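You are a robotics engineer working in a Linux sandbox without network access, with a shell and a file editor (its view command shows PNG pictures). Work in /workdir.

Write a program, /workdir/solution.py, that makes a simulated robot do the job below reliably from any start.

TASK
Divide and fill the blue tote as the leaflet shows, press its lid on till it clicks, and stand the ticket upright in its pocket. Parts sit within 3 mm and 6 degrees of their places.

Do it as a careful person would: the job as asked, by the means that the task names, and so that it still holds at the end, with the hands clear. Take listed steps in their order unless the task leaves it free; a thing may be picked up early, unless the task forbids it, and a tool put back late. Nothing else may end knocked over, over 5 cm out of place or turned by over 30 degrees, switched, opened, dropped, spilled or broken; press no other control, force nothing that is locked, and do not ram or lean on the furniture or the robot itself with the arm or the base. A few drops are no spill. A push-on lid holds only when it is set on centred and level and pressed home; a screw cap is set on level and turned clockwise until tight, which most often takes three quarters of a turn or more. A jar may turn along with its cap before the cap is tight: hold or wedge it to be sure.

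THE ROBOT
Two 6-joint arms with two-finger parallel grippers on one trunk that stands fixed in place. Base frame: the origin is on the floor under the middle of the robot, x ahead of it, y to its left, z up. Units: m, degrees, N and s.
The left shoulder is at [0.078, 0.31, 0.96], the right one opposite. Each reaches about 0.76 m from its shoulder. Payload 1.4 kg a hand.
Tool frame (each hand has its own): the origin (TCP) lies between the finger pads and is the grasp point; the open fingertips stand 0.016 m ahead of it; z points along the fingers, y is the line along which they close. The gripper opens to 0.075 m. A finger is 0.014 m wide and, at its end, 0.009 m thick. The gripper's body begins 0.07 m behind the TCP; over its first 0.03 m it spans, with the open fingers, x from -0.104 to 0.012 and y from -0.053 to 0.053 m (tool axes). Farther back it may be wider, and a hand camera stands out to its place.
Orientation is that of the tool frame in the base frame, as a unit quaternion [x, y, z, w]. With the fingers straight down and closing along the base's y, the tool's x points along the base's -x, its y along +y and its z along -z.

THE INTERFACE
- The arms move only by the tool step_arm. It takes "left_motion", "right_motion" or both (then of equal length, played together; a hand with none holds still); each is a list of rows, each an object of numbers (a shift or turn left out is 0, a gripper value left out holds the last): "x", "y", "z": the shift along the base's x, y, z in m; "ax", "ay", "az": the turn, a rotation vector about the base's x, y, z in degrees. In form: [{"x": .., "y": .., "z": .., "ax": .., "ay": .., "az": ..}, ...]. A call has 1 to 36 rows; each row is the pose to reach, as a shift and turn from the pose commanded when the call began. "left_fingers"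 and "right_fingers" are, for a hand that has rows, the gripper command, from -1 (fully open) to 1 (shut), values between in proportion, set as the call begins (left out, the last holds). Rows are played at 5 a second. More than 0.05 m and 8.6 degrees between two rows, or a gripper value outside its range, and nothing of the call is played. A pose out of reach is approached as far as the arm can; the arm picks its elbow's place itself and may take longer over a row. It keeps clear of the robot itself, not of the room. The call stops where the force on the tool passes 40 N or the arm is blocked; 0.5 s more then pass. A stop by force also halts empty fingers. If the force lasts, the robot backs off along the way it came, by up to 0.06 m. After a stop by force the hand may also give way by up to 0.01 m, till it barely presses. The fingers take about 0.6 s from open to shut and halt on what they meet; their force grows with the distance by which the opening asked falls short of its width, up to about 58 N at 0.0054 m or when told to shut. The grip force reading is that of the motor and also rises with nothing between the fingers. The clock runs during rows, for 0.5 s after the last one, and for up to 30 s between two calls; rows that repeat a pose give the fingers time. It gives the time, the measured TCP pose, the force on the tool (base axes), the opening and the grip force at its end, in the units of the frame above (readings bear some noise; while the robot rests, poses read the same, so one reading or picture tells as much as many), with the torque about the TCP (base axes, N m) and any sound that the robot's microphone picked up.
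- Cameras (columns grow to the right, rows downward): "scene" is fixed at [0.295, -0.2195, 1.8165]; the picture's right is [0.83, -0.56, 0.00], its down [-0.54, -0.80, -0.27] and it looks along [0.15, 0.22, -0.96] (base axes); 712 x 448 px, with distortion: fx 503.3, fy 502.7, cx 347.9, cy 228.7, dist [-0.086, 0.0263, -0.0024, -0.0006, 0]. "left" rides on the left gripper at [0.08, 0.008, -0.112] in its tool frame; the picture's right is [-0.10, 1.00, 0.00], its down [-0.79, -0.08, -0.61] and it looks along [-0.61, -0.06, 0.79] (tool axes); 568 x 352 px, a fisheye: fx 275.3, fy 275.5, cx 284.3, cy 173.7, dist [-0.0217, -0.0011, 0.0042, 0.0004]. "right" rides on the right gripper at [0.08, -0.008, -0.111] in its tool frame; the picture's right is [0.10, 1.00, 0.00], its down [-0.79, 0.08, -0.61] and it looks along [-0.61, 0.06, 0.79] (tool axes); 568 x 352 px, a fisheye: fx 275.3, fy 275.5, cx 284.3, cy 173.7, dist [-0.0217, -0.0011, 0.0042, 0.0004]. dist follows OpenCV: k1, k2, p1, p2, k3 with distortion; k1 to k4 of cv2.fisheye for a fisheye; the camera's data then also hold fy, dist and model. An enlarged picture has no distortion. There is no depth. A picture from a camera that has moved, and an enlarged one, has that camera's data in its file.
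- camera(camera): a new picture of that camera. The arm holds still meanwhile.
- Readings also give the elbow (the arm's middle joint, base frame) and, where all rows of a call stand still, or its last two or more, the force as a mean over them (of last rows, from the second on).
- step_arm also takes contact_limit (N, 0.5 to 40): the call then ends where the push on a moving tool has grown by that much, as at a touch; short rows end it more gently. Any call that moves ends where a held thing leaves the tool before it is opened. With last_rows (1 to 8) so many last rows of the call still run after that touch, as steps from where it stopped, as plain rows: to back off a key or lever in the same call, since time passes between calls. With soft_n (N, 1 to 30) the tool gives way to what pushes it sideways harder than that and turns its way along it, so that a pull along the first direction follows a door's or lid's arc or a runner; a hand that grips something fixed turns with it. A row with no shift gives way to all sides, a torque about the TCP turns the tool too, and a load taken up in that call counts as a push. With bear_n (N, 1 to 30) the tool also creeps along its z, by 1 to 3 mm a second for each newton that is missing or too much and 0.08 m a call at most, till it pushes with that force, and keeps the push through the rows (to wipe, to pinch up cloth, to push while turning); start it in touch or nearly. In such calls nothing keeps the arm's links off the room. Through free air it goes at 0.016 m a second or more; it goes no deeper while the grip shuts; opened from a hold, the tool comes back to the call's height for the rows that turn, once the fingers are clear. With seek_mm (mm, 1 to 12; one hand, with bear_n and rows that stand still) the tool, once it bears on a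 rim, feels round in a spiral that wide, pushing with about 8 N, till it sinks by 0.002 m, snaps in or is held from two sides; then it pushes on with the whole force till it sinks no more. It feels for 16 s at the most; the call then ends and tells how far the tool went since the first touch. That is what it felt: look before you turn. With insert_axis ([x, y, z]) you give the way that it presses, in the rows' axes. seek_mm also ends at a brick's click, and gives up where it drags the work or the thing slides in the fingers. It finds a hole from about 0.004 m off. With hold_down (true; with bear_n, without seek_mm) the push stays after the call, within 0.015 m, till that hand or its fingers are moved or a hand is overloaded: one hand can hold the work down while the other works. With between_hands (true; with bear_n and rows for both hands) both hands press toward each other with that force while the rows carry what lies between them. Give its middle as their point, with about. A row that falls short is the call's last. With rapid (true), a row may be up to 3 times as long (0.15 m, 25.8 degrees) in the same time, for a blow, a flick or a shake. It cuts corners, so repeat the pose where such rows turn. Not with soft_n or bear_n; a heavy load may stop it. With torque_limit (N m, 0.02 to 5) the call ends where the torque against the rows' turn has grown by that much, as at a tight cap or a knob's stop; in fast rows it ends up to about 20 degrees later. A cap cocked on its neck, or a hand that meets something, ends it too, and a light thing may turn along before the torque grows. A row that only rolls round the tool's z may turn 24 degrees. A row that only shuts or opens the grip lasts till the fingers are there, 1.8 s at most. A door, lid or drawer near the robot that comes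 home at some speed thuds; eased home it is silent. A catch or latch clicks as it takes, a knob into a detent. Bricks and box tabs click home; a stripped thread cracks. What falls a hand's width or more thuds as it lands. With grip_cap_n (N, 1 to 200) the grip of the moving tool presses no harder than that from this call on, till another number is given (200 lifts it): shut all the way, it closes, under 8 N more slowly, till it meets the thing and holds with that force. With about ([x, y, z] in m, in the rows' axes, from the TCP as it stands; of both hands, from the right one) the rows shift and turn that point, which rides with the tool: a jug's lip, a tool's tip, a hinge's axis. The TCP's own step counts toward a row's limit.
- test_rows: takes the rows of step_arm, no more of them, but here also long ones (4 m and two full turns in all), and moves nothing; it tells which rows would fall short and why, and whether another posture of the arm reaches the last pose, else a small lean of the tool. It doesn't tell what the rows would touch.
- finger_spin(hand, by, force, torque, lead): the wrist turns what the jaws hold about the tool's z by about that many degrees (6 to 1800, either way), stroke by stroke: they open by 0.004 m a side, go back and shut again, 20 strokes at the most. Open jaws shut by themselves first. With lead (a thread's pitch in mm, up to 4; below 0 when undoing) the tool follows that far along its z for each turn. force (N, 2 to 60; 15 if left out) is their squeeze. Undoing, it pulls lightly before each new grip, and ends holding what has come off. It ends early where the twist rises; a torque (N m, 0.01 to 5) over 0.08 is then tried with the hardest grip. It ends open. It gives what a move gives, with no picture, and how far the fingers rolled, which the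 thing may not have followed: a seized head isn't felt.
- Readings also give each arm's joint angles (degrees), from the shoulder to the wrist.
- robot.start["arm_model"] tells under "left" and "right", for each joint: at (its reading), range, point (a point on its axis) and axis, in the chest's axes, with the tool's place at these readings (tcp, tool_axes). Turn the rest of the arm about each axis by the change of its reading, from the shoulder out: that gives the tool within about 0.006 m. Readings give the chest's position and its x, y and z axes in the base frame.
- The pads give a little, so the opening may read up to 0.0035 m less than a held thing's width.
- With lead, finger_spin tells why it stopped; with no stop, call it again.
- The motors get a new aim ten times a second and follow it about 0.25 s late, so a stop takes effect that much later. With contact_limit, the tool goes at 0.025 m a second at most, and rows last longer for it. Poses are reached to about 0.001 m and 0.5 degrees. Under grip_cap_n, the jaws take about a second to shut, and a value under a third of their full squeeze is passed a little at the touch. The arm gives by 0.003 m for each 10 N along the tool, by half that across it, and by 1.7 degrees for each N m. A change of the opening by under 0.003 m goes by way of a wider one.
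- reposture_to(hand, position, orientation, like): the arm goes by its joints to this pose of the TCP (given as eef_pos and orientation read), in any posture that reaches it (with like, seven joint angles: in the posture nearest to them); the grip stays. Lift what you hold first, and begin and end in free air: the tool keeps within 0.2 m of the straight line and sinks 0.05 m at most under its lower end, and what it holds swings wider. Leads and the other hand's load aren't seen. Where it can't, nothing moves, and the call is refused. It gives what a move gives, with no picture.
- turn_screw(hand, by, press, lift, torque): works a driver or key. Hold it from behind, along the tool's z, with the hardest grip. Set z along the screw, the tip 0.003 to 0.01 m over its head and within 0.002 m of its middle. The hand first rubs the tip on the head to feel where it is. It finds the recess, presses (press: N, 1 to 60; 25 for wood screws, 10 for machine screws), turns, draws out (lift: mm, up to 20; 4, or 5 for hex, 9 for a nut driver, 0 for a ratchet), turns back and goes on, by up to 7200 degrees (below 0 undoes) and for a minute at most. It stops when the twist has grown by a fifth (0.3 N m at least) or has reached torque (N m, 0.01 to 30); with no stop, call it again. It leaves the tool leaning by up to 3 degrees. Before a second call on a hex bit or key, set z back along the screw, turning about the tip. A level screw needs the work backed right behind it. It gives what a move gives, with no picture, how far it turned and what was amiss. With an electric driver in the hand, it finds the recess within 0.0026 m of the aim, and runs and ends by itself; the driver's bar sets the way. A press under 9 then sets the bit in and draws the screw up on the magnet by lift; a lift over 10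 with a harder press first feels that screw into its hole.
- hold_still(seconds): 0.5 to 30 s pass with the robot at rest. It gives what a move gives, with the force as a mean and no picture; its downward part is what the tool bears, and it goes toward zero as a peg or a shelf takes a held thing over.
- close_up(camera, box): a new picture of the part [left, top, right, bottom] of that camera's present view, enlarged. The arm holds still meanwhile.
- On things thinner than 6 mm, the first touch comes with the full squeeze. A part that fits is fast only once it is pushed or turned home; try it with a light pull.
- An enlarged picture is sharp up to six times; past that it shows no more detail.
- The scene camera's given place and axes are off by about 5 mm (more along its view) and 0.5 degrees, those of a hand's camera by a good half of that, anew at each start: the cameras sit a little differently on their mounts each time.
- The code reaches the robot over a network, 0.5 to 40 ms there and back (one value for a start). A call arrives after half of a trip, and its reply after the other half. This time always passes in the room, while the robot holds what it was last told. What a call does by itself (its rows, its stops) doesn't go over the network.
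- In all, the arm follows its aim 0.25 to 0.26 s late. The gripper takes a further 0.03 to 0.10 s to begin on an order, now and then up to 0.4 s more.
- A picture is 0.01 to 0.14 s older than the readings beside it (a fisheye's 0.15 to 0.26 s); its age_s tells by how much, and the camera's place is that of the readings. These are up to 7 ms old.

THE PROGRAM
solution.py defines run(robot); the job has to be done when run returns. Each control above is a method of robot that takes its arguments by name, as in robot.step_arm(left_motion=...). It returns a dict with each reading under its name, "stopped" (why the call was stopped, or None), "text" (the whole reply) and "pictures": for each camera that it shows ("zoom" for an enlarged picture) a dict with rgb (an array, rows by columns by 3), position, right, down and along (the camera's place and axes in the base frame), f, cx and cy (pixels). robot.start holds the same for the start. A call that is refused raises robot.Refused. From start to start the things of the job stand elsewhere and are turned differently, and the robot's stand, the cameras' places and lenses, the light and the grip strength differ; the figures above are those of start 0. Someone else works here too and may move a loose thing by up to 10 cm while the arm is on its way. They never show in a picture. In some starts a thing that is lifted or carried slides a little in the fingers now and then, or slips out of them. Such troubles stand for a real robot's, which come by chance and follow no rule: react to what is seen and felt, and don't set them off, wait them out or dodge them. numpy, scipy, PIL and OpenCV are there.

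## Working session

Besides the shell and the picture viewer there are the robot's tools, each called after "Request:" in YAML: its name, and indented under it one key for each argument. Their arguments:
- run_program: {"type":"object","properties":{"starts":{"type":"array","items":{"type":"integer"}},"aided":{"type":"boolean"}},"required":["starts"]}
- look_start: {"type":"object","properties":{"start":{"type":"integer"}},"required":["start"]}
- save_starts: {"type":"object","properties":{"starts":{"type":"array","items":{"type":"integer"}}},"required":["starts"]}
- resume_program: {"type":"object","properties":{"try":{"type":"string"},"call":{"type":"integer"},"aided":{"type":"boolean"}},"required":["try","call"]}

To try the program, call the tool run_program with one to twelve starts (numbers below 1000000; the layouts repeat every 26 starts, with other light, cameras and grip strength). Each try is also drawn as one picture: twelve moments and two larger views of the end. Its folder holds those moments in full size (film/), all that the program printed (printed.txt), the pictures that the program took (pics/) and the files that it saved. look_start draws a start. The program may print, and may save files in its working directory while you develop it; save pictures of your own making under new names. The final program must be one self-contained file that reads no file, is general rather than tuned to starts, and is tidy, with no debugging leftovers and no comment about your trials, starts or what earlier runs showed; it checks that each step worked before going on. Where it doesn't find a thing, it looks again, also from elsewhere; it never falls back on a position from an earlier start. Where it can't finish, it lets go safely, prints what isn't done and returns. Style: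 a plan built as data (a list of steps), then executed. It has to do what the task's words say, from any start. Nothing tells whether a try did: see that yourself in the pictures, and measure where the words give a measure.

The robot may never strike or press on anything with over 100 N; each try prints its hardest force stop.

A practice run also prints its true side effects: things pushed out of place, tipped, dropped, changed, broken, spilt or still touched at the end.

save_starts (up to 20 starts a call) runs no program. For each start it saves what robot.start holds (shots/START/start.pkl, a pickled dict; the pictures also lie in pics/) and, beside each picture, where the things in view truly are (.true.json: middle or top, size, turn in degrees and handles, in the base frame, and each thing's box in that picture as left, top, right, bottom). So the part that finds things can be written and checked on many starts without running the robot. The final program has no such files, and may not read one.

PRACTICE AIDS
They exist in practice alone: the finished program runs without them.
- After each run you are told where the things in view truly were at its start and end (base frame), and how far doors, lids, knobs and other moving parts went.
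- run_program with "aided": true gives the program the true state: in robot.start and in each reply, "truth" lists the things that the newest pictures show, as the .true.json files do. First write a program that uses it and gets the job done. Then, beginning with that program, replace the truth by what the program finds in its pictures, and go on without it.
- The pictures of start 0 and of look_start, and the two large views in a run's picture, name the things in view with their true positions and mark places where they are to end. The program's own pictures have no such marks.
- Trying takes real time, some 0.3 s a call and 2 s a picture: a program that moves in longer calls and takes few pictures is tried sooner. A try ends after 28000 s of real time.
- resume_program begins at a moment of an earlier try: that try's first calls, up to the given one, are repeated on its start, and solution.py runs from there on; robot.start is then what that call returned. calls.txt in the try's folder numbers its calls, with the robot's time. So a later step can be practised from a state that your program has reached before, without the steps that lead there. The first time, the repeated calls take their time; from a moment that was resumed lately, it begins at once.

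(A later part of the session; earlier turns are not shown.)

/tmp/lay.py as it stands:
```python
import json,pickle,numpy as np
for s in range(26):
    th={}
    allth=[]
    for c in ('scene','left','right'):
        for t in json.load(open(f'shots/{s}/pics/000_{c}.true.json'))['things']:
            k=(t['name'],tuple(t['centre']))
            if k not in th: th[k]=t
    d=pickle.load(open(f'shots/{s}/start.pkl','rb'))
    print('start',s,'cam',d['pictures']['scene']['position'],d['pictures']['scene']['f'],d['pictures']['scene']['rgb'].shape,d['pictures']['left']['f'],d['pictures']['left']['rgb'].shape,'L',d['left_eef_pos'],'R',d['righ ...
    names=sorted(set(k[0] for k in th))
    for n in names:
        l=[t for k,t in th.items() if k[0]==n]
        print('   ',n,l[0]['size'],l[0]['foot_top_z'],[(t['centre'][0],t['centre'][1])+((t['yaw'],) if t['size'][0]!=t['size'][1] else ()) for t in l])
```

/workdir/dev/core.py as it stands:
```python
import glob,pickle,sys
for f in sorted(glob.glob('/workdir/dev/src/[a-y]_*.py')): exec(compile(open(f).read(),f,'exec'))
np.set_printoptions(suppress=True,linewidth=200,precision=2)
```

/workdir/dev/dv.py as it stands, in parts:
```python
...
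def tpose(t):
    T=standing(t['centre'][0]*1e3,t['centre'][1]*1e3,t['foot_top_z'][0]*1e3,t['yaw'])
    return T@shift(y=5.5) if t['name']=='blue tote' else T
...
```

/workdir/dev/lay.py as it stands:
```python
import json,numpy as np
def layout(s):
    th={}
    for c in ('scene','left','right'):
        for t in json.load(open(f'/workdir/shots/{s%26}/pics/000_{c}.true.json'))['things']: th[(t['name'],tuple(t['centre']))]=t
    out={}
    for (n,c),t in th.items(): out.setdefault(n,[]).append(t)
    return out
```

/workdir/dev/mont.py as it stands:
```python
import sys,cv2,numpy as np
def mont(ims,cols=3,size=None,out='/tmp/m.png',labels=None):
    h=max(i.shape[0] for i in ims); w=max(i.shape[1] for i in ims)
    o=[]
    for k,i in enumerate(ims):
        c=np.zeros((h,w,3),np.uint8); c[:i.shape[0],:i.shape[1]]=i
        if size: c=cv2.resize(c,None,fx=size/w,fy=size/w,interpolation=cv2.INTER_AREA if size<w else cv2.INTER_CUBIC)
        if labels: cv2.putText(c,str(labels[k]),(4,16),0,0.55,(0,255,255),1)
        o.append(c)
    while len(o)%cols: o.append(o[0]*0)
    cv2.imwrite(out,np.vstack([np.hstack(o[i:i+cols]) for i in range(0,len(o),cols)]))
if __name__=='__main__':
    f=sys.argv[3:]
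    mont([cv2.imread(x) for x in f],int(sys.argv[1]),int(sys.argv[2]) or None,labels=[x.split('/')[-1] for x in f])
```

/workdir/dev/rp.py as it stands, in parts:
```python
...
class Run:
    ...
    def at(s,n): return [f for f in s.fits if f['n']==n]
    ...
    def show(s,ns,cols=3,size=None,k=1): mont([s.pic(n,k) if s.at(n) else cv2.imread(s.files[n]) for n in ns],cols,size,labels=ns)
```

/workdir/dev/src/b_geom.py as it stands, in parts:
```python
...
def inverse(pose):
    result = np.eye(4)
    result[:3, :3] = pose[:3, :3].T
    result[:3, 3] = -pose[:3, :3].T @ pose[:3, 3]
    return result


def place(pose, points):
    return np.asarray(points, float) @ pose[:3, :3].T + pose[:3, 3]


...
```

View /tmp/m.png

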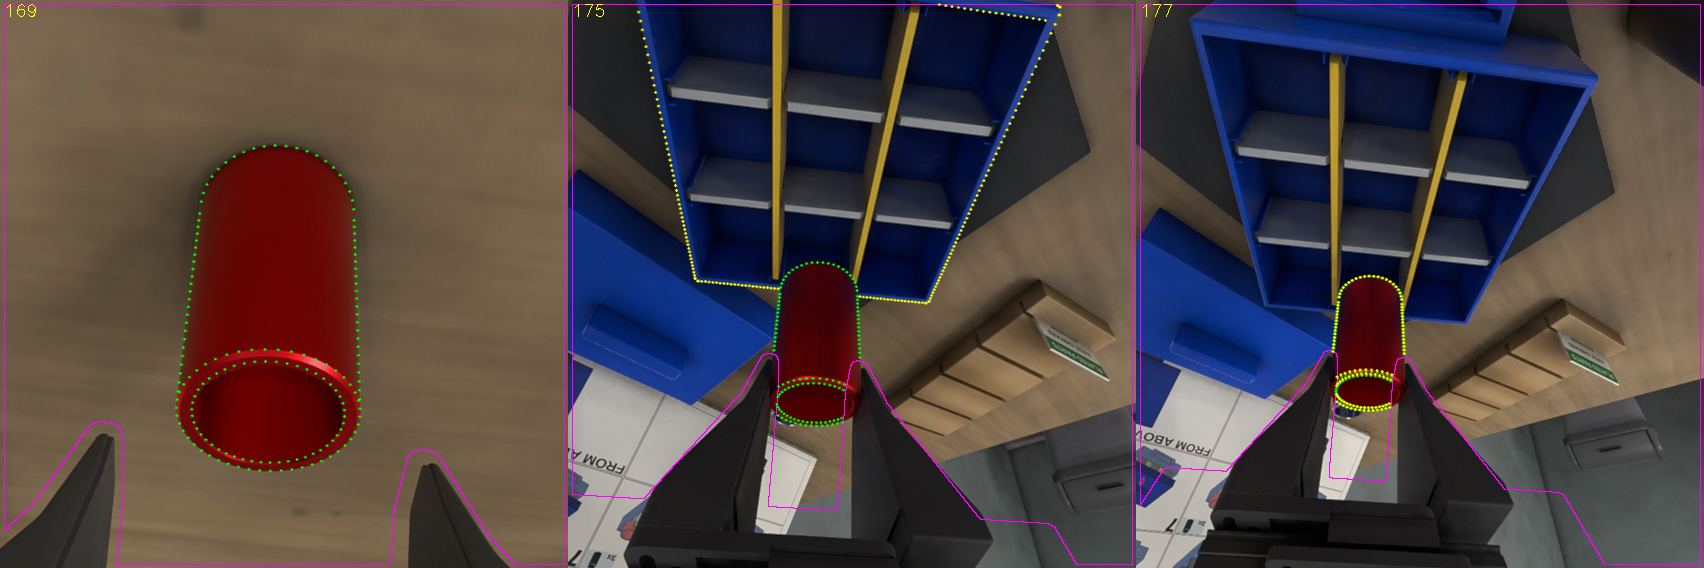

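View /workdir/runs/019_start14/film.png

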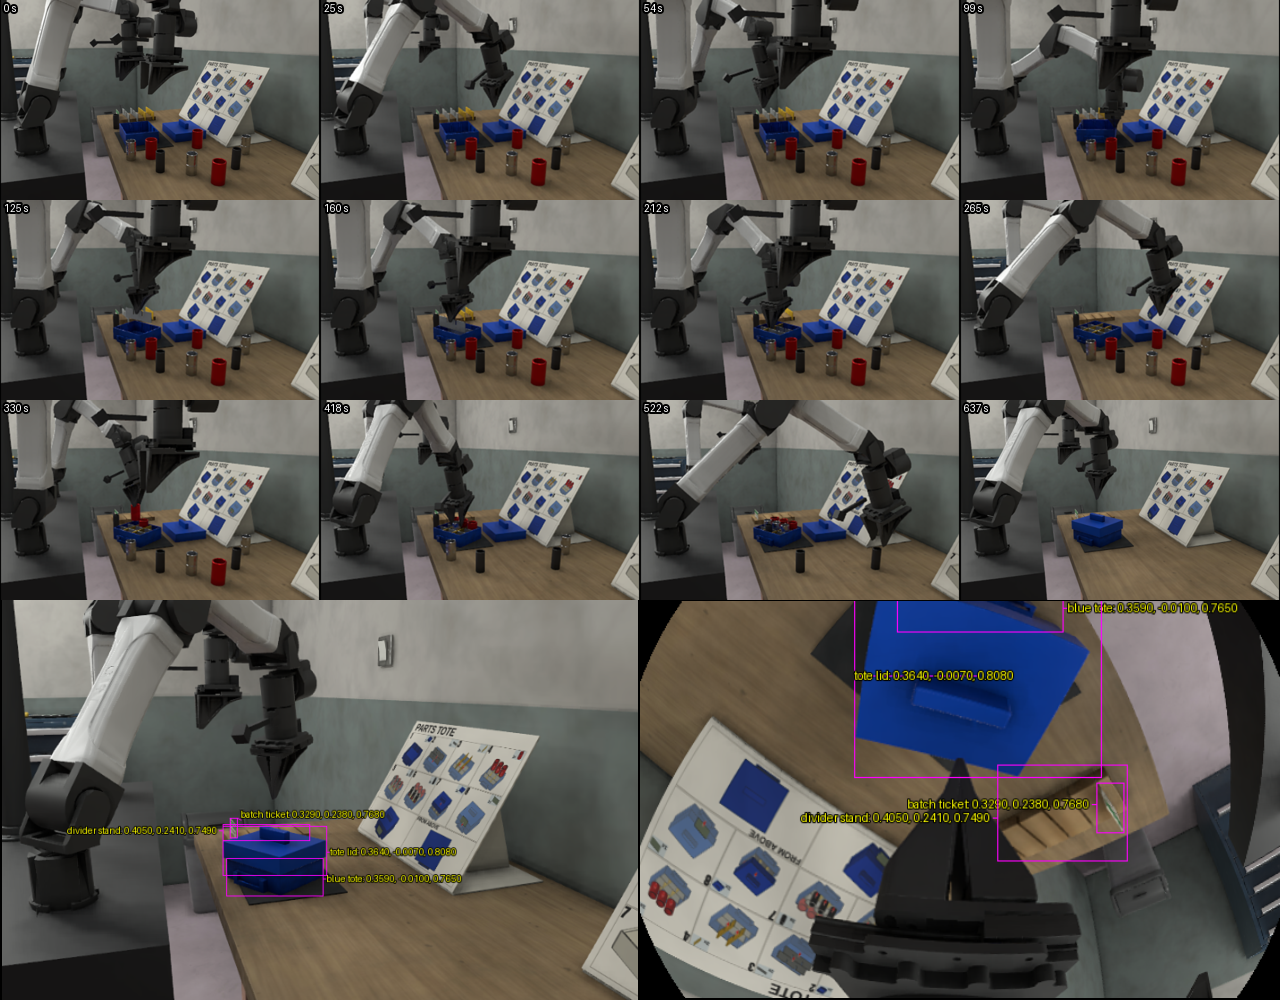

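```bash
cd /workdir/dev; cat > a.py <<'E'
from rp import *
r=Run('019_start14')
for n in (311,313,320,322,324,326,328,330,333,335,337,339,350):
    if r.at(n):
        T=r.at(n)[0]['view']['truth']
        print(n,[(t['name'],np.round(np.array(t['centre'])*1e3,1).tolist(),t['yaw'],t.get('size')) for t in T if t['name'] in('tote lid','blue tote')])
T=r.at(309)[0]['view']['truth']
to=[t for t in T if t['name']=='blue tote'][0]; P=tpose(to)
for t in T:
    print(t['name'],np.round(place(inverse(P),np.array(t['centre'])*1e3),1),t['yaw'],{k:v for k,v in t.items() if k not in('name','centre','yaw','box','size')})
r.show([309,324,330,333,350],3)
E
python3 a.py && echo OK; cat dv.py; tail -3 ../runs/019_start14/calls.txt
```

```text
311 [('blue tote', [359.0, -10.0, 765.0], -57.0, [0.132, 0.126, 0.044]), ('tote lid', [544.0, -10.0, 767.0], -90.0, [0.139, 0.122, 0.054])]
313 [('blue tote', [359.0, -10.0, 765.0], -57.0, [0.132, 0.126, 0.044]), ('tote lid', [544.0, -10.0, 767.0], -90.0, [0.139, 0.122, 0.054])]
320 [('blue tote', [359.0, -10.0, 765.0], -57.0, [0.132, 0.126, 0.044]), ('tote lid', [365.0, -7.0, 828.0], -57.0, [0.139, 0.122, 0.054])]
322 [('blue tote', [359.0, -10.0, 765.0], -57.0, [0.132, 0.126, 0.044]), ('tote lid', [362.0, -7.0, 821.0], -57.0, [0.139, 0.122, 0.054])]
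324 [('blue tote', [359.0, -10.0, 765.0], -57.0, [0.132, 0.126, 0.044]), ('tote lid', [363.0, -7.0, 825.0], -57.0, [0.139, 0.122, 0.054])]
326 [('blue tote', [359.0, -10.0, 765.0], -57.0, [0.132, 0.126, 0.044]), ('tote lid', [363.0, -7.0, 817.0], -57.0, [0.139, 0.122, 0.054])]
328 [('blue tote', [359.0, -10.0, 765.0], -57.0, [0.132, 0.126, 0.044]), ('tote lid', [363.0, -7.0, 812.0], -57.0, [0.139, 0.122, 0.054])]
330 [('blue tote', [359.0, -10.0, 765.0], -57.0, [0.132, 0.126, 0.044]), ('tote lid', [363.0, -7.0, 810.0], -57.0, [0.139, 0.122, 0.054])]
333 [('blue tote', [359.0, -10.0, 765.0], -57.0, [0.132, 0.126, 0.044]), ('tote lid', [364.0, -7.0, 809.0], -57.0, [0.139, 0.122, 0.054])]
335 [('blue tote', [359.0, -10.0, 765.0], -57.0, [0.132, 0.126, 0.044]), ('tote lid', [364.0, -7.0, 809.0], -57.0, [0.139, 0.122, 0.054])]
337 [('blue tote', [359.0, -10.0, 765.0], -57.0, [0.132, 0.126, 0.044]), ('tote lid', [364.0, -7.0, 809.0], -57.0, [0.139, 0.122, 0.054])]
339 [('blue tote', [359.0, -10.0, 765.0], -57.0, [0.132, 0.126, 0.044]), ('tote lid', [364.0, -7.0, 809.0], -57.0, [0.139, 0.122, 0.054])]
350 [('blue tote', [359.0, -10.0, 765.0], -57.0, [0.132, 0.126, 0.044]), ('tote lid', [364.0, -7.0, 808.0], -57.0, [0.139, 0.122, 0.054])]
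blue tote [-0.  -5.5 22. ] -57.0 {'tilt': 0, 'foot_top_z': [0.743, 0.787]}
long divider [ -0.3 -24.4  23. ] -57.0 {'tilt': 0, 'foot_top_z': [0.747, 0.785]}
short divider [-20.9   0.9  23. ] 33.0 {'tilt': 0, 'foot_top_z': [0.747, 0.785]}
long divider [ 0.3 13.4 23. ] -57.0 {'tilt': 0, 'foot_top_z': [0.747, 0.785]}
short divider [21.3 -0.3 23. ] 33.0 {'tilt': 0, 'foot_top_z': [0.747, 0.785]}
blacked spacer tube [ -0.9 -41.8  34. ] 154.0 {'tilt': 0, 'foot_top_z': [0.747, 0.807]}
blacked spacer tube [ 43.4 -39.6  34. ] 180.0 {'tilt': 0, 'foot_top_z': [0.747, 0.807]}
blacked spacer tube [-42.6 -39.9  34. ] 165.0 {'tilt': 0, 'foot_top_z': [0.747, 0.807]}
grooved chrome ferrule [-43.9  -3.3  34. ] -57.0 {'tilt': 0, 'foot_top_z': [0.747, 0.807]}
grooved chrome ferrule [43.9 -7.7 34. ] 144.0 {'tilt': 0, 'foot_top_z': [0.747, 0.807]}
grooved chrome ferrule [-1.1 -3.6 34. ] 115.0 {'tilt': 0, 'foot_top_z': [0.747, 0.807]}
anodised grip sleeve [43.1 33.3 34. ] -73.0 {'tilt': 0, 'foot_top_z': [0.747, 0.807]}
anodised grip sleeve [ 0.4 33.6 34. ] 37.0 {'tilt': 0, 'foot_top_z': [0.747, 0.807]}
anodised grip sleeve [-44.6  34.2  34. ] 174.0 {'tilt': 0, 'foot_top_z': [0.747, 0.807]}
batch ticket [-224.3  104.4   25. ] -88.0 {'tilt': 0, 'foot_top_z': [0.746, 0.79]}
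tote lid [100.8 149.7  24. ] -90.0 {'tilt': 0, 'foot_top_z': [0.74, 0.794]}
OK
from core import *
from mont import mont
from lay import layout
MOUNT={'left':twist([79.9,7.7,-111.5,-28.43,-31.34,91.76]),'right':twist([80.2,-7.9,-111.5,-30.58,-27.72,81.10])}
def q6(r,h): q=r[h+'_joint angles']; return np.array([q[0],q[1],q[3],q[4],q[5],q[6]])
class FakeArm:
    def __init__(s,r,h): s.sign=1 if h=='left' else -1; s.q=q6(r,h); s.width=r[h+'_width']*1e3; s.mount=MOUNT[h]; s.offset=np.zeros(6)
    def eye_at(s,q): return forward(s.sign,q+s.offset)@s.mount
    @property
    def pose(s): return forward(s.sign,s.q+s.offset)
def oldviews(run):
    log=pickle.load(open(f'/workdir/runs/{run}/log.pkl','rb')); V={}
    for i,(n,k,r) in enumerate(log):
        if 'left_eef_pos' in r: last=r
        if n=='close_up' and k['camera']!='scene':
            a=FakeArm(last,k['camera']); V[i]=View(r['pictures']['zoom'],a,[a]); V[i].raw=r['pictures']['zoom']['rgb']; V[i].truth=r.get('truth')
    names=sorted(int(f.split('/')[-1][:3]) for f in glob.glob(f'/workdir/runs/{run}/pics/*zoom.png'))
    return dict(zip(names,V.values()))
def overlay(v,items,k=1,mask=True,others=()):
    im=np.ascontiguousarray(getattr(v,'raw',v.rgb).astype(np.uint8)[...,::-1])
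    if mask: im[cv2.morphologyEx(v.free,cv2.MORPH_GRADIENT,np.ones((2,2),np.uint8))>0]=(255,0,255)
    im=cv2.resize(im,None,fx=k,fy=k,interpolation=cv2.INTER_CUBIC)
    for j,(g,T) in enumerate(items):
        for u in v.contour(g,T,others)[0]: cv2.circle(im,tuple(np.round(((u+.5)*k-.5)*8).astype(int)),6,[(0,255,0),(0,255,255),(0,0,255)][j%3],-1,cv2.LINE_AA,3)
    return im
def one(s): return [(s,np.eye(4))]
def tpose(t):
    T=standing(t['centre'][0]*1e3,t['centre'][1]*1e3,t['foot_top_z'][0]*1e3,t['yaw'])
    return T@shift(y=5.5) if t['name']=='blue tote' else T
def show(T): return np.r_[T[:3,3],untwist(turn('z',-bearing(T[:,0]))@T)[3:5],bearing(T[:,0])]
def ortho(v,T,axis,val,ra,rb,s=8,gamma=0.7,grid=5):
    import v0
    return v0.ortho(dict(rgb=v.raw,f=v.focal,cx=v.centre[0],cy=v.centre[1]),(lambda M:(M.__setitem__((slice(0,3),3),M[:3,3]/1e3),M)[1])(inverse(v.eye)@T),axis,val,ra,rb,s,gamma,grid)
class RecArm:
    def __init__(s,side,mount): s.side=side; s.sign=1 if side=='left' else -1; s.mount=s.nominal_mount=mount; s.offset=np.zeros(6)
    def eye_at(s,q): return forward(s.sign,q+s.offset)@s.mount
    @property
    def pose(s): return forward(s.sign,s.q+s.offset)
def recviews(run):
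    log=pickle.load(open(f'/workdir/runs/{run}/log.pkl','rb')); A={}; V=[]
    for r in log:
        a=A.setdefault(r['side'],RecArm(r['side'],r['mount'])); a.q=r['q']; a.width=r['width']; p=dict(r['pic']); p['rgb']=cv2.imdecode(p['rgb'],1)
        v=View(p,a,[a]); v.raw=p['rgb']; v.tag=r['tag']; v.rec=r; V.append(v)
    return A,V
348 634.6 s step_arm
349 636.7 s step_arm
350 636.7 s close_up
```

View /tmp/m.png

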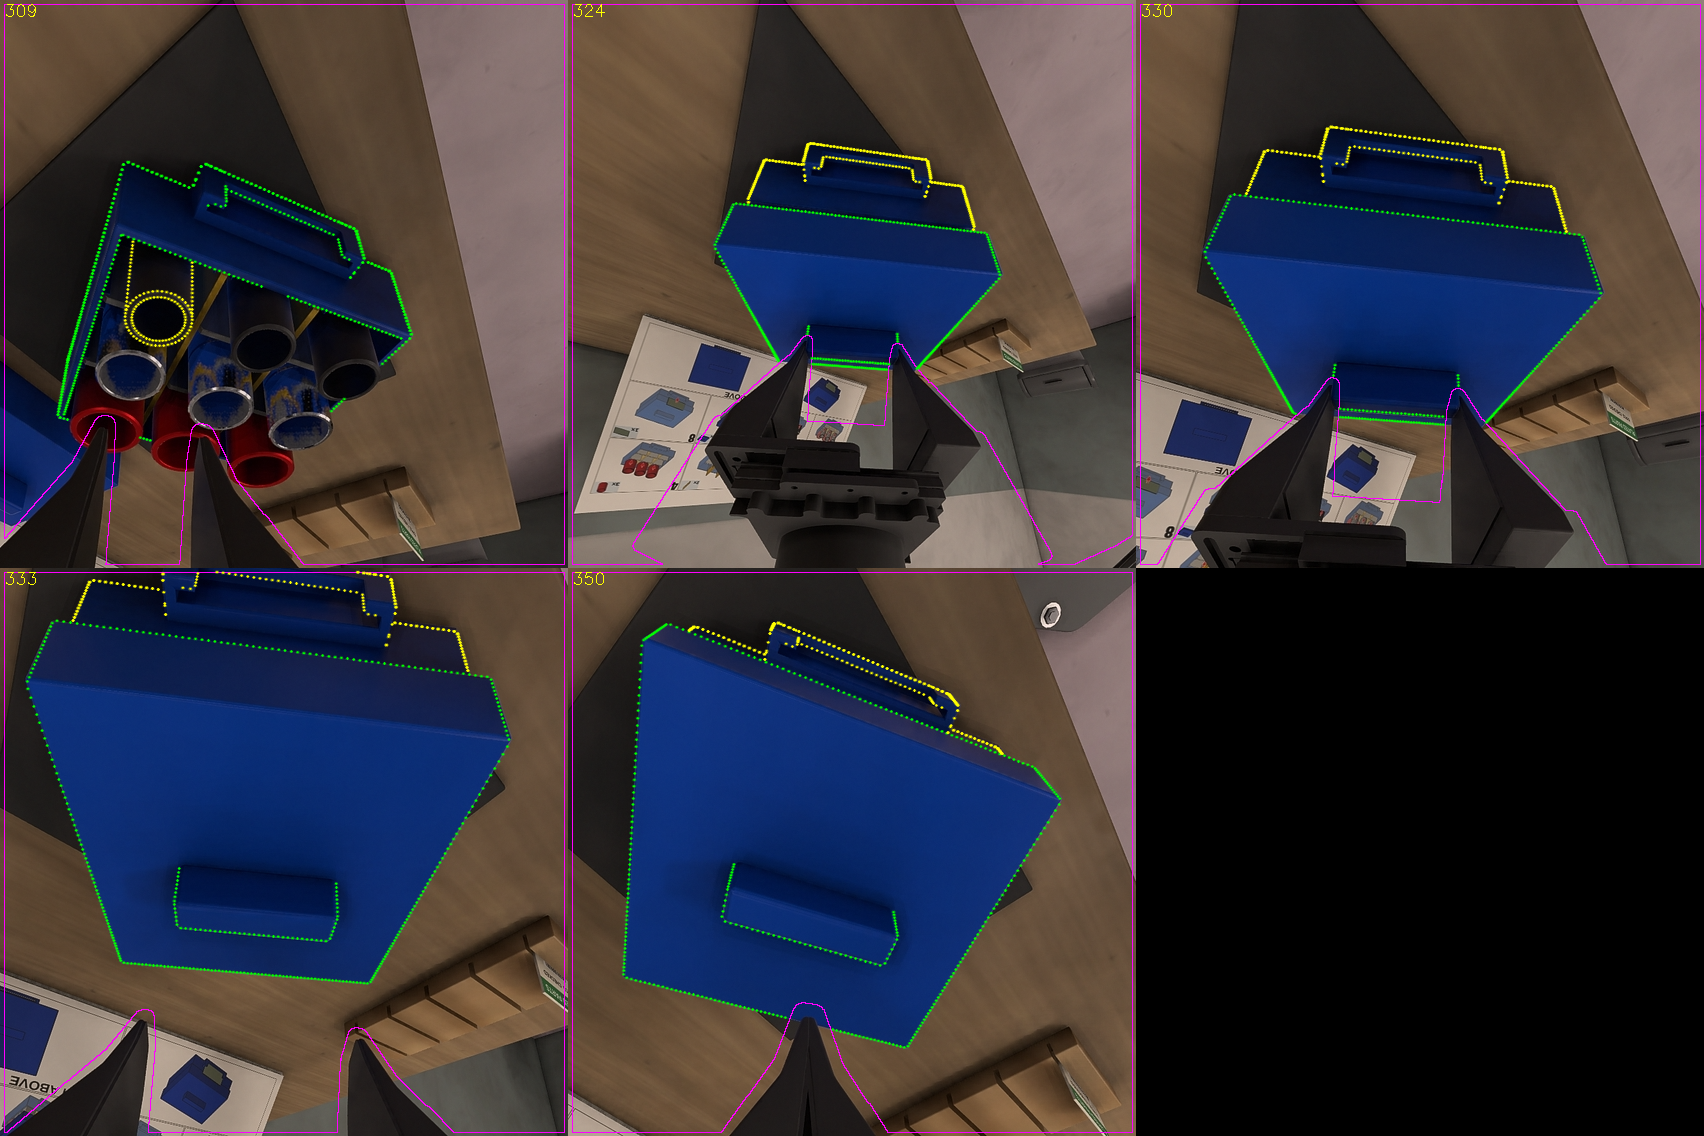

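```bash
cd /workdir/dev; sed -n 49,175p ../runs/019_start14/notes.txt | cut -c1-130
```

```text
#123 TAKE red sleeve right 22 2.8
#126 hover red sleeve [-7.4 -3.  -3.2 -0.2 -0.2 -0.1]
#128 hover red sleeve [-1.9 -1.1  0.4 -0.1 -0.4  0.1]
#130 hover red sleeve [-1.1 -0.1 -1.5 -0.2 -0.1 -0. ]
#131 down [-0.5  0.8  0.1 -0.2 -0.1 -0.1]
#135 hover tote [-2.4 -1.4 -3.9 -1.2  2.3 -0.1]
#137 hover tote [-0.6 -0.9  1.6 -0.4  0.6 -0.1]
#139 hover tote [-1.  -0.7 -1.  -0.2  0.4 -0.2]
#141 hover tote [-0.3  0.  -0.9  0.   0.2 -0.1]
#142 lower 29 [ 1.   0.2 28.5  0.   0.1 -0.1] [-0.7, -0.1, 0.6]
#143 lower -0.5 [ 0.6  0.5 -0.4 -0.   0.2 -0.2] [-0.8, -1.1, 2.8]
#145 lift [ 0.2  0.6 -0.3  0.1  0.1  0. ] [-0.5  1.2 -2.9]
#146 PLACED True True [-0.3  0.4 -0.1 -0.   0.1  0. ]
#146 TAKE red sleeve left 22 3.7
#150 hover red sleeve [ 3.1  3.   0.3 -1.   0.3  0.3]
#152 hover red sleeve [12.4  0.9 15.7 -0.3  1.7  0.1]
#154 hover red sleeve [ 2.5  0.   2.7 -0.   0.4  0.1]
#155 down [-7.  -0.9 -8.8 -0.  -0.8  0.1]
#159 hover tote [ 1.5 -0.9 24.8  1.5  1.2  0.1]
#161 hover tote [-1.   0.7  2.4  0.1 -0.4  0.2]
#163 hover tote [ 2.9  0.9  2.1  0.2 -1.3  0.3]
#165 hover tote [-0.5 -1.1 -1.1  0.2  0.  -0.1]
#167 hover tote [-0.1  2.3 -1.9  0.  -0.   0.1]
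#169 hover tote [-0.8 -0.2 -0.9 -0.4  1.4 -0. ]
#170 lower 29 [ 0.3 -0.  28.8 -0.  -0.   0.2] [0.9, -0.3, 0.5]
#171 lower -0.5 [ 0.1 -0.6 -1.  -0.  -0.   0.1] [0.6, 1.0, 2.9]
#173 lift [ 0.1  0.  -0.1 -0.1  0.2  0.1] [ 0.5 -0.7  0.4]
#174 PLACED True True [-1.8 -0.5 -0.1 -0.  -0.   0. ]
#174 TAKE red sleeve right 22 3.9
#177 hover red sleeve [-5.8  2.2  1.2 -0.9  0.3  0.1]
#179 hover red sleeve [ 1.2 -0.3  0.4  0.2 -0.  -0.2]
#180 down [-0.4  0.8 -0.5  0.1 -0.1  0.1]
#185 hover tote [-3.9 -0.3  1.6 -0.8  1.5 -0.1]
#187 hover tote [ 0.1 -2.  -0.1 -0.5 -0.4  0.2]
#189 hover tote [ 0.6 -1.3  0.6 -0.4 -0.7  0.1]
#191 hover tote [ 0.  -1.1  1.6 -0.5 -0.1 -0.2]
#193 hover tote [ 0.2  0.4 -0.7  0.2  0.2 -0.2]
#194 lower 29 [ 0.2  0.3 29.4  0.1  0.1 -0.2] [0.2, 0.6, 0.8]
#195 lower -0.5 [ 1.  -0.7  0.5  0.   0.1 -0.2] [-0.8, -0.4, 3.1]
#197 lift [ 0.1 -0.   1.1 -0.8  0.1  0.3] [-2.3 -1.  -4.6]
#198 PLACED True True [-1.1  1.3 -0.   0.1  0.   0. ]
#198 TAKE chrome ferrule right 22 2.9
#201 hover chrome ferrule [-1.6 -0.2  2.3 -0.8 -0.1  0.2]
#203 hover chrome ferrule [ 0.  -0.2  1.2 -0.4 -0.   0.4]
#204 down [-0.   0.3 -0.2 -0.4 -0.1  0.3]
#208 hover tote [-3.7  1.6  0.6  0.6 -0.9  0.4]
#210 hover tote [ 0.1  0.3  0.5  0.2  0.1 -0. ]
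#211 lower 29 [-0.2  0.4 25.7  0.2  0.3 -0. ] [-1.5, -1.2, -0.7]
#212 lower -0.5 [ 1.4  1.1  2.8  0.2  0.2 -0. ] [-0.4, -0.2, 3.3]
#214 lift [-0.   0.6 -0.6  0.1 -0.1  0. ] [ 1.3  1.5 -1.4]
#215 PLACED True True [ 1.4  0.5  0.2 -0.  -0.   0. ]
#215 TAKE chrome ferrule right 40 5.0
#218 hover chrome ferrule [-8.9  0.8 -1.3 -0.6 -1.2  0.2]
#220 hover chrome ferrule [ 0.1  0.1  1.3 -0.1  1.3  0.1]
#221 down [-1.3 -0.   0.9  0.1  0.1  0.1]
#226 hover tote [-5.3  0.6 -8.  -0.2  1.7  0.6]
#228 hover tote [ 0.5  0.  -1.3 -0.5 -0.  -0.1]
#229 lower 29 [ 0.7  0.9 28.5 -0.3 -0.1 -0.1] [0.6, 1.3, 1.0]
#230 lower -0.5 [ 1.   1.8  0.8 -0.1 -0.3 -0.2] [0.8, -0.6, 2.4]
#232 lift [ 0.   0.5 -0.4 -0.4  0.3  0. ] [ 2.2  2.  -0.3]
#233 PLACED True True [ 1.2  2.2  0.3 -0.  -0.1  0. ]
#233 TAKE chrome ferrule right 22 4.2
#235 hover chrome ferrule [-4.  -1.1  0.6 -0.1 -0.8  0.1]
#237 hover chrome ferrule [-0.1  0.5  2.  -0.   0.1  0. ]
#238 down [-0.6  0.3  0.3 -0.1  0.   0.1]
#242 hover tote [-1.1 -0.1  2.2  0.1  0.6  0.1]
#244 hover tote [-0.  -0.3 -1.6  0.   0.1 -0.1]
#245 lower 29 [-1.   0.4 29.   0.1 -0.  -0.1] [-0.2, -0.2, 0.5]
#246 lower -0.5 [-0.7  0.5 -0.4  0.1  0.1 -0.1] [0.1, -0.3, 0.7]
#248 lift [-0.1 -0.3 -0.2  0.2  0.1  0.1] [0.9 0.1 2.9]
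#249 PLACED True True [-2.5 -0.5  0.1  0.  -0.1 -0. ]
#249 TAKE black tube right 22 2.9
#251 hover black tube [-1.4 -0.5 -3.   0.3  0.5  0.1]
#253 hover black tube [-1.2 -2.4 -1.2  0.   0.1  0.2]
#255 hover black tube [-2.7 -1.  -1.   0.  -0.3  0. ]
#257 hover black tube [-0.7 -0.   0.2  0.  -0.4 -0. ]
#258 down [-1.3 -0.   0.4  0.  -0.3 -0. ]
#262 hover tote [-3.8 -1.1 -6.  -0.1  0.7  0.2]
#264 hover tote [-0.4  0.2 -0.3  0.5  0.2  0.1]
#265 lower 29 [ 0.1  0.3 28.5  0.1  0.2 -0.2] [0.7, 0.1, 1.2]
#266 lower -0.5 [-0.6  0.6  0.1  0.1 -0.  -0.2] [-0.2, -0.8, 3.2]
#268 lift [-0.  -0.3  0.6 -0.4  0.1  0.1] [-0.6 -1.4 -0.6]
#269 PLACED True True [-2.2  0.3  0.2  0.  -0.1 -0. ]
#269 TAKE black tube right 22 3.6
#272 hover black tube [-6.9 -0.4 -2.1 -0.3 -0.1  0.1]
#274 hover black tube [-1.8 -0.5 -0.4  0.  -0.4  0.1]
#275 down [-0.5 -0.5 -0.5  0.  -0.2  0.1]
#280 hover tote [-4.2  1.5 -6.6  0.2  1.1  0.2]
#282 hover tote [ 1.6  0.3  0.4  0.2 -0.2 -0.1]
#284 hover tote [-0.1  1.2  0.5  0.   0.   0.2]
#286 hover tote [ 1.5  0.2  0.2  0.  -0.1  0.1]
#288 hover tote [ 0.3 -0.4 -0.1  0.1 -0.1 -0.1]
#289 lower 29 [ 0.4  0.4 29.4  0.1 -0.2 -0.1] [-0.1, -1.1, 1.1]
#290 lower -0.5 [ 0.3  0.5  0.3  0.1 -0.2 -0.2] [0.0, -0.4, 2.4]
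#292 lift [-0.1 -0.3  0.4 -0.5  0.1  0. ] [ 0.5 -0.6  0.4]
#293 PLACED True True [-0.7 -0.4  0.3  0.1 -0.1 -0. ]
#293 TAKE black tube right 22 3.9
#295 hover black tube [-2.  -1.1 -0.2 -0.5  0.   0.2]
#297 hover black tube [-1.9  0.4 -0.5 -0.1 -0.1  0.1]
#298 down [-0.   0.7 -0.5 -0.1 -0.   0.1]
#302 hover tote [-1.7  1.4  0.6 -0.2 -0.1 -0.3]
#304 hover tote [-0.7 -0.3  0.4 -0.   0.   0.1]
#305 lower 29 [-0.3  0.5 28.1 -0.   0.   0.1] [2.2, -0.1, 1.2]
#306 lower -0.5 [ 1.6  0.5  0.7 -0.1 -0.1  0.1] [0.5, 0.1, 3.7]
#308 lift [ 0.2 -0.1  0.1 -0.5  0.2  0.1] [1.  1.4 0.3]
#309 PLACED True True [-0.   0.3  0.3 -0.1 -0.1 -0. ]
#309 TAKE lid right 28 3.2
#311 hover lid [ 2.1  1.3  3.4  0.   0.7 -0.1]
#313 hover lid [-1.5  0.8 -0.9 -0.1 -0.1 -0. ]
#314 down [-3.7  2.3 -4.2 -0.3 -0.4  0.1]
#318 hover tote [-0.4 -7.5 -3.8 -1.4 -0.1  0.2]
#320 hover tote [ 1.1  1.7  3.1 -0.3  0.   0.1]
#322 hover tote [-0.8 -1.  -3.3 -0.5 -0.   0.1]
#324 hover tote [ 0.2  0.4 -0.2  0.1 -0.   0.2]
#325 lower 12 [-0.5  0.6 12.6  0.2  0.   0. ] [0.7, 0.6, 0.2]
#326 LID True True [-0.2  0.6 12.4  0.1 -0.2 -0. ]
#327 lower 6 [-0.  -0.1  6.7 -0.  -0.2 -0. ] [-0.2, -0.4, 0.4]
#328 LID True True [-0.3  0.6  7.2 -0.1 -0.3 -0. ]
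#329 lower 0 [-0.1  1.9  5.1  0.1 -0.3 -0.1] [1.1, 1.0, 4.3]
#330 LID True True [-0.3  1.   4.9  0.1 -0.3 -0. ]
#333 LID True False [-0.   0.8  5.1 -0.8 -0.  -0.1]
#335 hover lid [-6.  -0.4 -6.2  0.2 -1.6  0.3]
#337 hover lid [-1.7 -0.9 -1.2 -0.1 -0.1  0.1]
#339 hover lid [-1.6 -0.5 -1.3  0.1 -0.1  0. ]
#341 PRESS 5 [0.8 1.2 2.3] [1.8, 0.5, 7.5]
#342 PRESS 10 [0.9 1.1 2.4] [-0.1, -0.9, 8.4]
#343 PRESS 15 [0.6 1.2 2. ] [-0.9, -0.2, 8.9]
```

```bash
cd /workdir/dev; (python3 t17.py $(seq 0 12) > /tmp/o1 &  python3 t17.py $(seq 13 25) > /tmp/o2; wait); cat /tmp/o1 /tmp/o2; cat > a.py <<'E'
from rp import *
r=Run('019_start14'); c=r.calls[347]; print(list(c.keys())); print(c['text'][:900])
E
python3 a.py; cat t16.py
```

```text
 0  Ll10:3.0  Ll10:3.0  Sl10:4.6  Sl20:5.6  Rr22:2.9  Rl22:3.6  Rr22:4.0  Cr22:2.8  Cr22:4.1  Cr22:4.1  Br22:2.8  Br22:3.6  Bl22:4.0  L-------- 14s
 1  Ll10:3.0  Ll10:2.9  Sl10:4.7  Sl10:4.7  Rl22:3.2  Rl22:4.1  Rr40:5.3  Cr22:3.1  Cr28:4.6  Cr34:4.7  Br22:2.9  Br22:3.7  Br22:3.6  Lr28:2.9  11s
 2  Ll10:3.2  Ll10:3.2  Sl10:4.6  Sl10:4.7  Rr22:2.9  Rr22:4.0  Rl28:4.0  Cr22:2.9  Cr22:4.5  Cr22:5.0  Br22:2.9  Br22:3.6  Br22:3.8  Ll28:3.6  14s
 3  Ll10:3.0  Ll10:3.0  Sl10:4.5  Sl10:4.5  Rr22:2.8  Rr22:3.9  Rr22:4.0  Cl22:3.2  Cr22:4.7  Cr22:4.6  Br22:3.0  Br22:3.7  Br22:3.8  Lr34:3.2  14s
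 4  Ll10:2.9  Ll10:2.9  Sl10:4.9  Sl10:4.9  Rl22:3.2  Rr46:5.4  Rl46:5.3  Cr28:3.2  Cr28:4.6  Cl22:4.7  Br22:2.9  Br22:3.7  Br28:4.1  Ll28:3.4  11s
 5  Ll10:2.9  Ll10:2.9  Sl10:4.9  Sl10:4.9  Rl22:3.2  Rl22:4.0  Rl46:5.5  Cr28:3.2  Cr28:4.4  Cr28:4.6  Br22:2.9  Br22:3.8  Br22:3.9  Ll28:3.1  12s
 6  Ll10:3.2  Ll10:3.1  Sl10:4.7  Sl10:4.7  Rr22:3.0  Rr22:4.0  Rr34:4.6  Cr22:2.8  Cr22:4.4  Cl22:4.8  Br22:2.9  Br22:3.5  Bl22:4.0  Ll28:3.3  11s
 7  Ll10:3.1  Ll10:3.2  Sl10:4.6  Sl10:4.6  Rr22:2.8  Rr22:3.7  Rl22:3.6  Cr22:3.0  Cl22:4.7  Cl34:5.3  Br22:3.0  Br22:3.7  Br22:3.7  Ll28:3.1  11s
 8  Ll10:3.4  Ll10:3.6  Sl10:4.8  Sl10:4.7  Rl22:3.3  Rl22:4.1  Rl34:4.7  Cr22:2.9  Cr22:4.4  Cr22:4.7  Br22:2.9  Br22:3.6  Br22:3.6  Ll28:3.2  12s
 9  Ll10:3.1  Ll10:3.1  Sl10:4.8  S-------- Rl22:3.1  Rl28:4.1  Rl46:5.2  Cl22:3.3  Cr34:4.7  Cl22:4.7  Br22:3.1  Br22:3.7  Bl22:4.0  Ll28:3.2  10s
10  Ll10:3.0  Ll10:3.1  Sl30:7.0  S-------- Rr34:3.6  Rr40:5.2  Rr58:6.2  Cr28:3.2  Cr22:4.4  Cr40:4.9  Br22:2.9  Br22:3.6  Br22:3.7  Ll34:3.5  10s
11  Ll10:3.2  Ll10:3.3  Sl10:4.8  Sl10:4.8  Rr22:2.9  Rl22:4.0  Rr22:4.3  Cr22:2.8  Cr22:4.3  Cl22:4.8  Br22:2.9  Br22:3.7  Bl22:3.8  Ll28:3.2  14s
12  Ll10:2.8  Ll10:2.8  Sl10:4.7  Sl10:4.7  Rr22:2.9  Rl22:3.7  Rl22:3.8  Cr22:2.9  Cr22:4.3  Cr22:4.5  Br22:2.9  Br22:3.6  Bl22:3.9  Ll28:3.2  15s
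13  Ll10:3.1  Ll10:3.1  Sl10:4.6  Sl10:4.6  Rr22:2.9  Rl22:3.6  Rl22:3.6  Cr22:2.9  Cr22:4.4  Cr22:4.4  Br22:3.1  Br22:3.8  Br22:4.5  Ll28:3.5  15s
14  Ll10:3.1  Ll10:3.1  Sl10:4.5  Sl10:4.6  Rr22:2.8  Rl22:3.7  Rr22:3.9  Cr22:2.9  Cl22:4.7  Cr34:4.8  Br22:2.9  Br22:3.6  Br22:3.8  Lr28:2.9  13s
15  Ll10:3.0  Ll10:3.0  Sl10:4.9  Sl10:4.9  Rr22:2.8  Rr22:3.9  Rr22:4.7  Cr22:2.9  Cr22:4.5  Cl34:5.3  Br22:3.0  Br22:3.8  Bl22:3.9  Lr28:2.9  12s
16  Ll10:3.2  Ll10:3.3  Sl10:4.7  Sl10:4.7  Rr22:2.8  Rr22:3.9  Rl28:4.1  Cr22:2.8  Cr22:4.2  Cr22:4.2  Br22:3.1  Br22:3.8  Bl22:4.0  Ll28:3.7  12s
17  Ll10:2.8  Ll10:2.8  Sl10:4.4  Sl10:4.5  Rr22:2.9  Rr22:4.0  Rr28:4.4  Cr22:2.8  Cr22:4.2  Cr22:4.2  Br22:2.8  Br22:3.6  Br22:3.8  Ll34:3.6  14s
18  Ll10:3.0  Ll10:3.0  Sl10:4.8  Sl10:4.8  Rl22:3.1  Rl22:4.0  Rr34:4.6  Cr22:2.9  Cr22:4.2  Cr22:4.3  Br22:2.9  Br22:3.8  Br28:4.0  Ll28:3.1  11s
19  Ll10:3.0  Ll10:3.0  Sl10:4.9  Sl10:4.9  Rr22:2.9  Rr22:3.9  Rl28:4.0  Cr22:2.8  Cr22:4.3  Cr22:4.4  Br22:2.9  Br22:3.6  Br22:3.9  Ll28:3.2  12s
20  Ll10:3.1  Ll10:3.1  Sl10:4.9  Sl10:4.9  Rr22:2.9  Rl22:3.9  Rr22:4.3  Cr22:2.9  Cr22:4.4  Cr22:4.1  Br22:2.9  Br22:3.6  Bl22:4.0  Ll28:3.2  16s
21  Ll10:3.0  Ll10:3.0  Sl10:4.5  Sl10:4.6  Rl22:3.1  Rl34:4.5  Rl34:4.3  Cr28:3.2  Cr28:4.5  Cl22:4.7  Br22:2.9  Br22:3.6  Br22:3.7  Ll28:3.2  11s
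22  Ll10:3.2  Ll10:3.1  Sl10:4.7  S-------- Rl22:3.1  Rl46:5.2  R-------- Cl28:3.6  Cr40:4.8  Cr40:5.1  Bl22:3.4  Br28:4.3  Br34:4.5  Ll34:3.6  8s
23  Ll10:2.9  Ll20:3.4  Sl30:6.8  S-------- Rl22:3.2  Rl22:3.7  Rl46:5.3  Cl22:3.3  Cl22:4.7  Cl34:5.4  Bl22:3.4  Br28:4.3  Br34:4.5  Ll34:3.5  12s
24  Ll10:3.2  Ll10:3.2  Sl10:4.7  S-------- Rl22:3.1  Rl22:3.8  Rl34:4.5  Cl22:3.3  Cr28:4.6  Cl22:4.7  Br22:2.9  Br22:3.7  Br22:3.8  Ll28:3.1  13s
25  Ll10:2.9  Ll10:2.9  Sl20:5.4  S-------- Rl22:3.1  Rl40:4.9  Rr40:5.2  Cr22:2.9  Cr22:4.3  Cr22:4.3  Br22:2.8  Br22:3.7  Br28:4.0  Ll28:3.3  11s
['stopped', 'text', 'time', 'left_eef_pos', 'left_orientation', 'left_ft_force', 'left_mean force', 'left_ft_torque', 'left_width', 'left_grip_force', 'left_joint angles', 'left_elbow', 'right_eef_pos', 'right_orientation', 'right_ft_force', 'right_mean force', 'right_ft_torque', 'right_width', 'right_grip_force', 'right_joint angles', 'right_elbow', "right joints allow a turn about the tool's z of", 'chest position', 'chest axes', 'heard']
time: 633.7
left_eef_pos: [0.2817, 0.3746, 1.0043]
left_orientation: [-0.007, 1.0, -0.011, 0.006]
left_ft_force: [-0.3, -0.2, -0.1]
left_mean force: [0.38, 0.05, -0.08]
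left_ft_torque: [-0.01, -0.02, 0.0]
left_width: 0.0395
left_grip_force: 0.1
left_joint angles: [-16.6, 0.8, 0.0, 98.2, 80.7, 88.6, -15.9]
left_elbow: [0.0834, 0.3071, 1.2238]
right_eef_pos: [0.3604, 0.0033, 0.8536]
right_orientation: [-0.38, 0.918, 0.033, 0.104]
right_ft_force: [1.1, 0.9, 17.7]
right_mean force: [1.11, 0.86, 16.69]
right_ft_torque: [-0.1, 0.15, -0.01]
right_width: 0.0
right_grip_force: 41.5
right_joint angles: [45.5, 36.6, 0.0, 84.4, 46.4, 91.1, 0.4]
right_elbow: [0.1811, -0.171, 1.1718]
right joints allow a turn about the tool's z of: [120.0, -120.0]
chest position: [0.0002, -0.0003, 0.9611]
chest axes: [[1.0, 0.0, 0.0002], [0.0, 1.0, 0.0], [-0.0002, 0.0, 1.0]]
heard: snap
from dv import *; import time
class S(Scene):
    def __init__(s,A,V): s.left,s.right=s.arms=A['left'],A['right']; s.V=V; s.things=[]; s.rack=None
    def sweep(s,a,_): return [v for v in s.V if v.arm is a and v.tag=='survey']
    def circle(s,a,_): return [v for v in s.V if v.arm is a and v.tag=='tote']
NM={TOTE:'blue tote',LID:'tote lid',LONG:'long divider',SHORT:'short divider',TICKET:'batch ticket',SLEEVE:'anodised grip sleeve',FERRULE:'grooved chrome ferrule',SPACER:'blacked spacer tube'}
def check(sc,L):
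    P=np.array([t.position[:2] for t in sc.things if t.shape in NM]); Q=np.array([min((tpose(u) for u in L[NM[t.shape]]),key=lambda p:apart(p,t.pose))[:2,3] for t in sc.things if t.shape in NM])
    a,b=P-P.mean(0),Q-Q.mean(0); th=np.arctan2((a[:,0]*b[:,1]-a[:,1]*b[:,0]).sum(),(a*b).sum()); e=a@np.array([[np.cos(th),np.sin(th)],[-np.sin(th),np.cos(th)]])-b
    return ' '.join('%s%.0f'%(t.name[:2],np.hypot(*d)) for t,d in zip([t for t in sc.things if t.shape in NM],e))+' yaw %.0f %.0f'%(wrap(bearing(sc.tote.pose[:,0])-L['blue tote'][0]['yaw']),wrap(bearing(sc.rack.pose[:,0])-L['batch ticket'][0]['yaw']))
if __name__=='__main__':
  for s in map(int,sys.argv[1:]):
    A,V=recviews('013_start%d'%s); L=layout(s); t0=time.time(); sc=S(A,V); sc.survey()
    print(s,len(sc.things),check(sc,L),'t %.0f'%(time.time()-t0))
```

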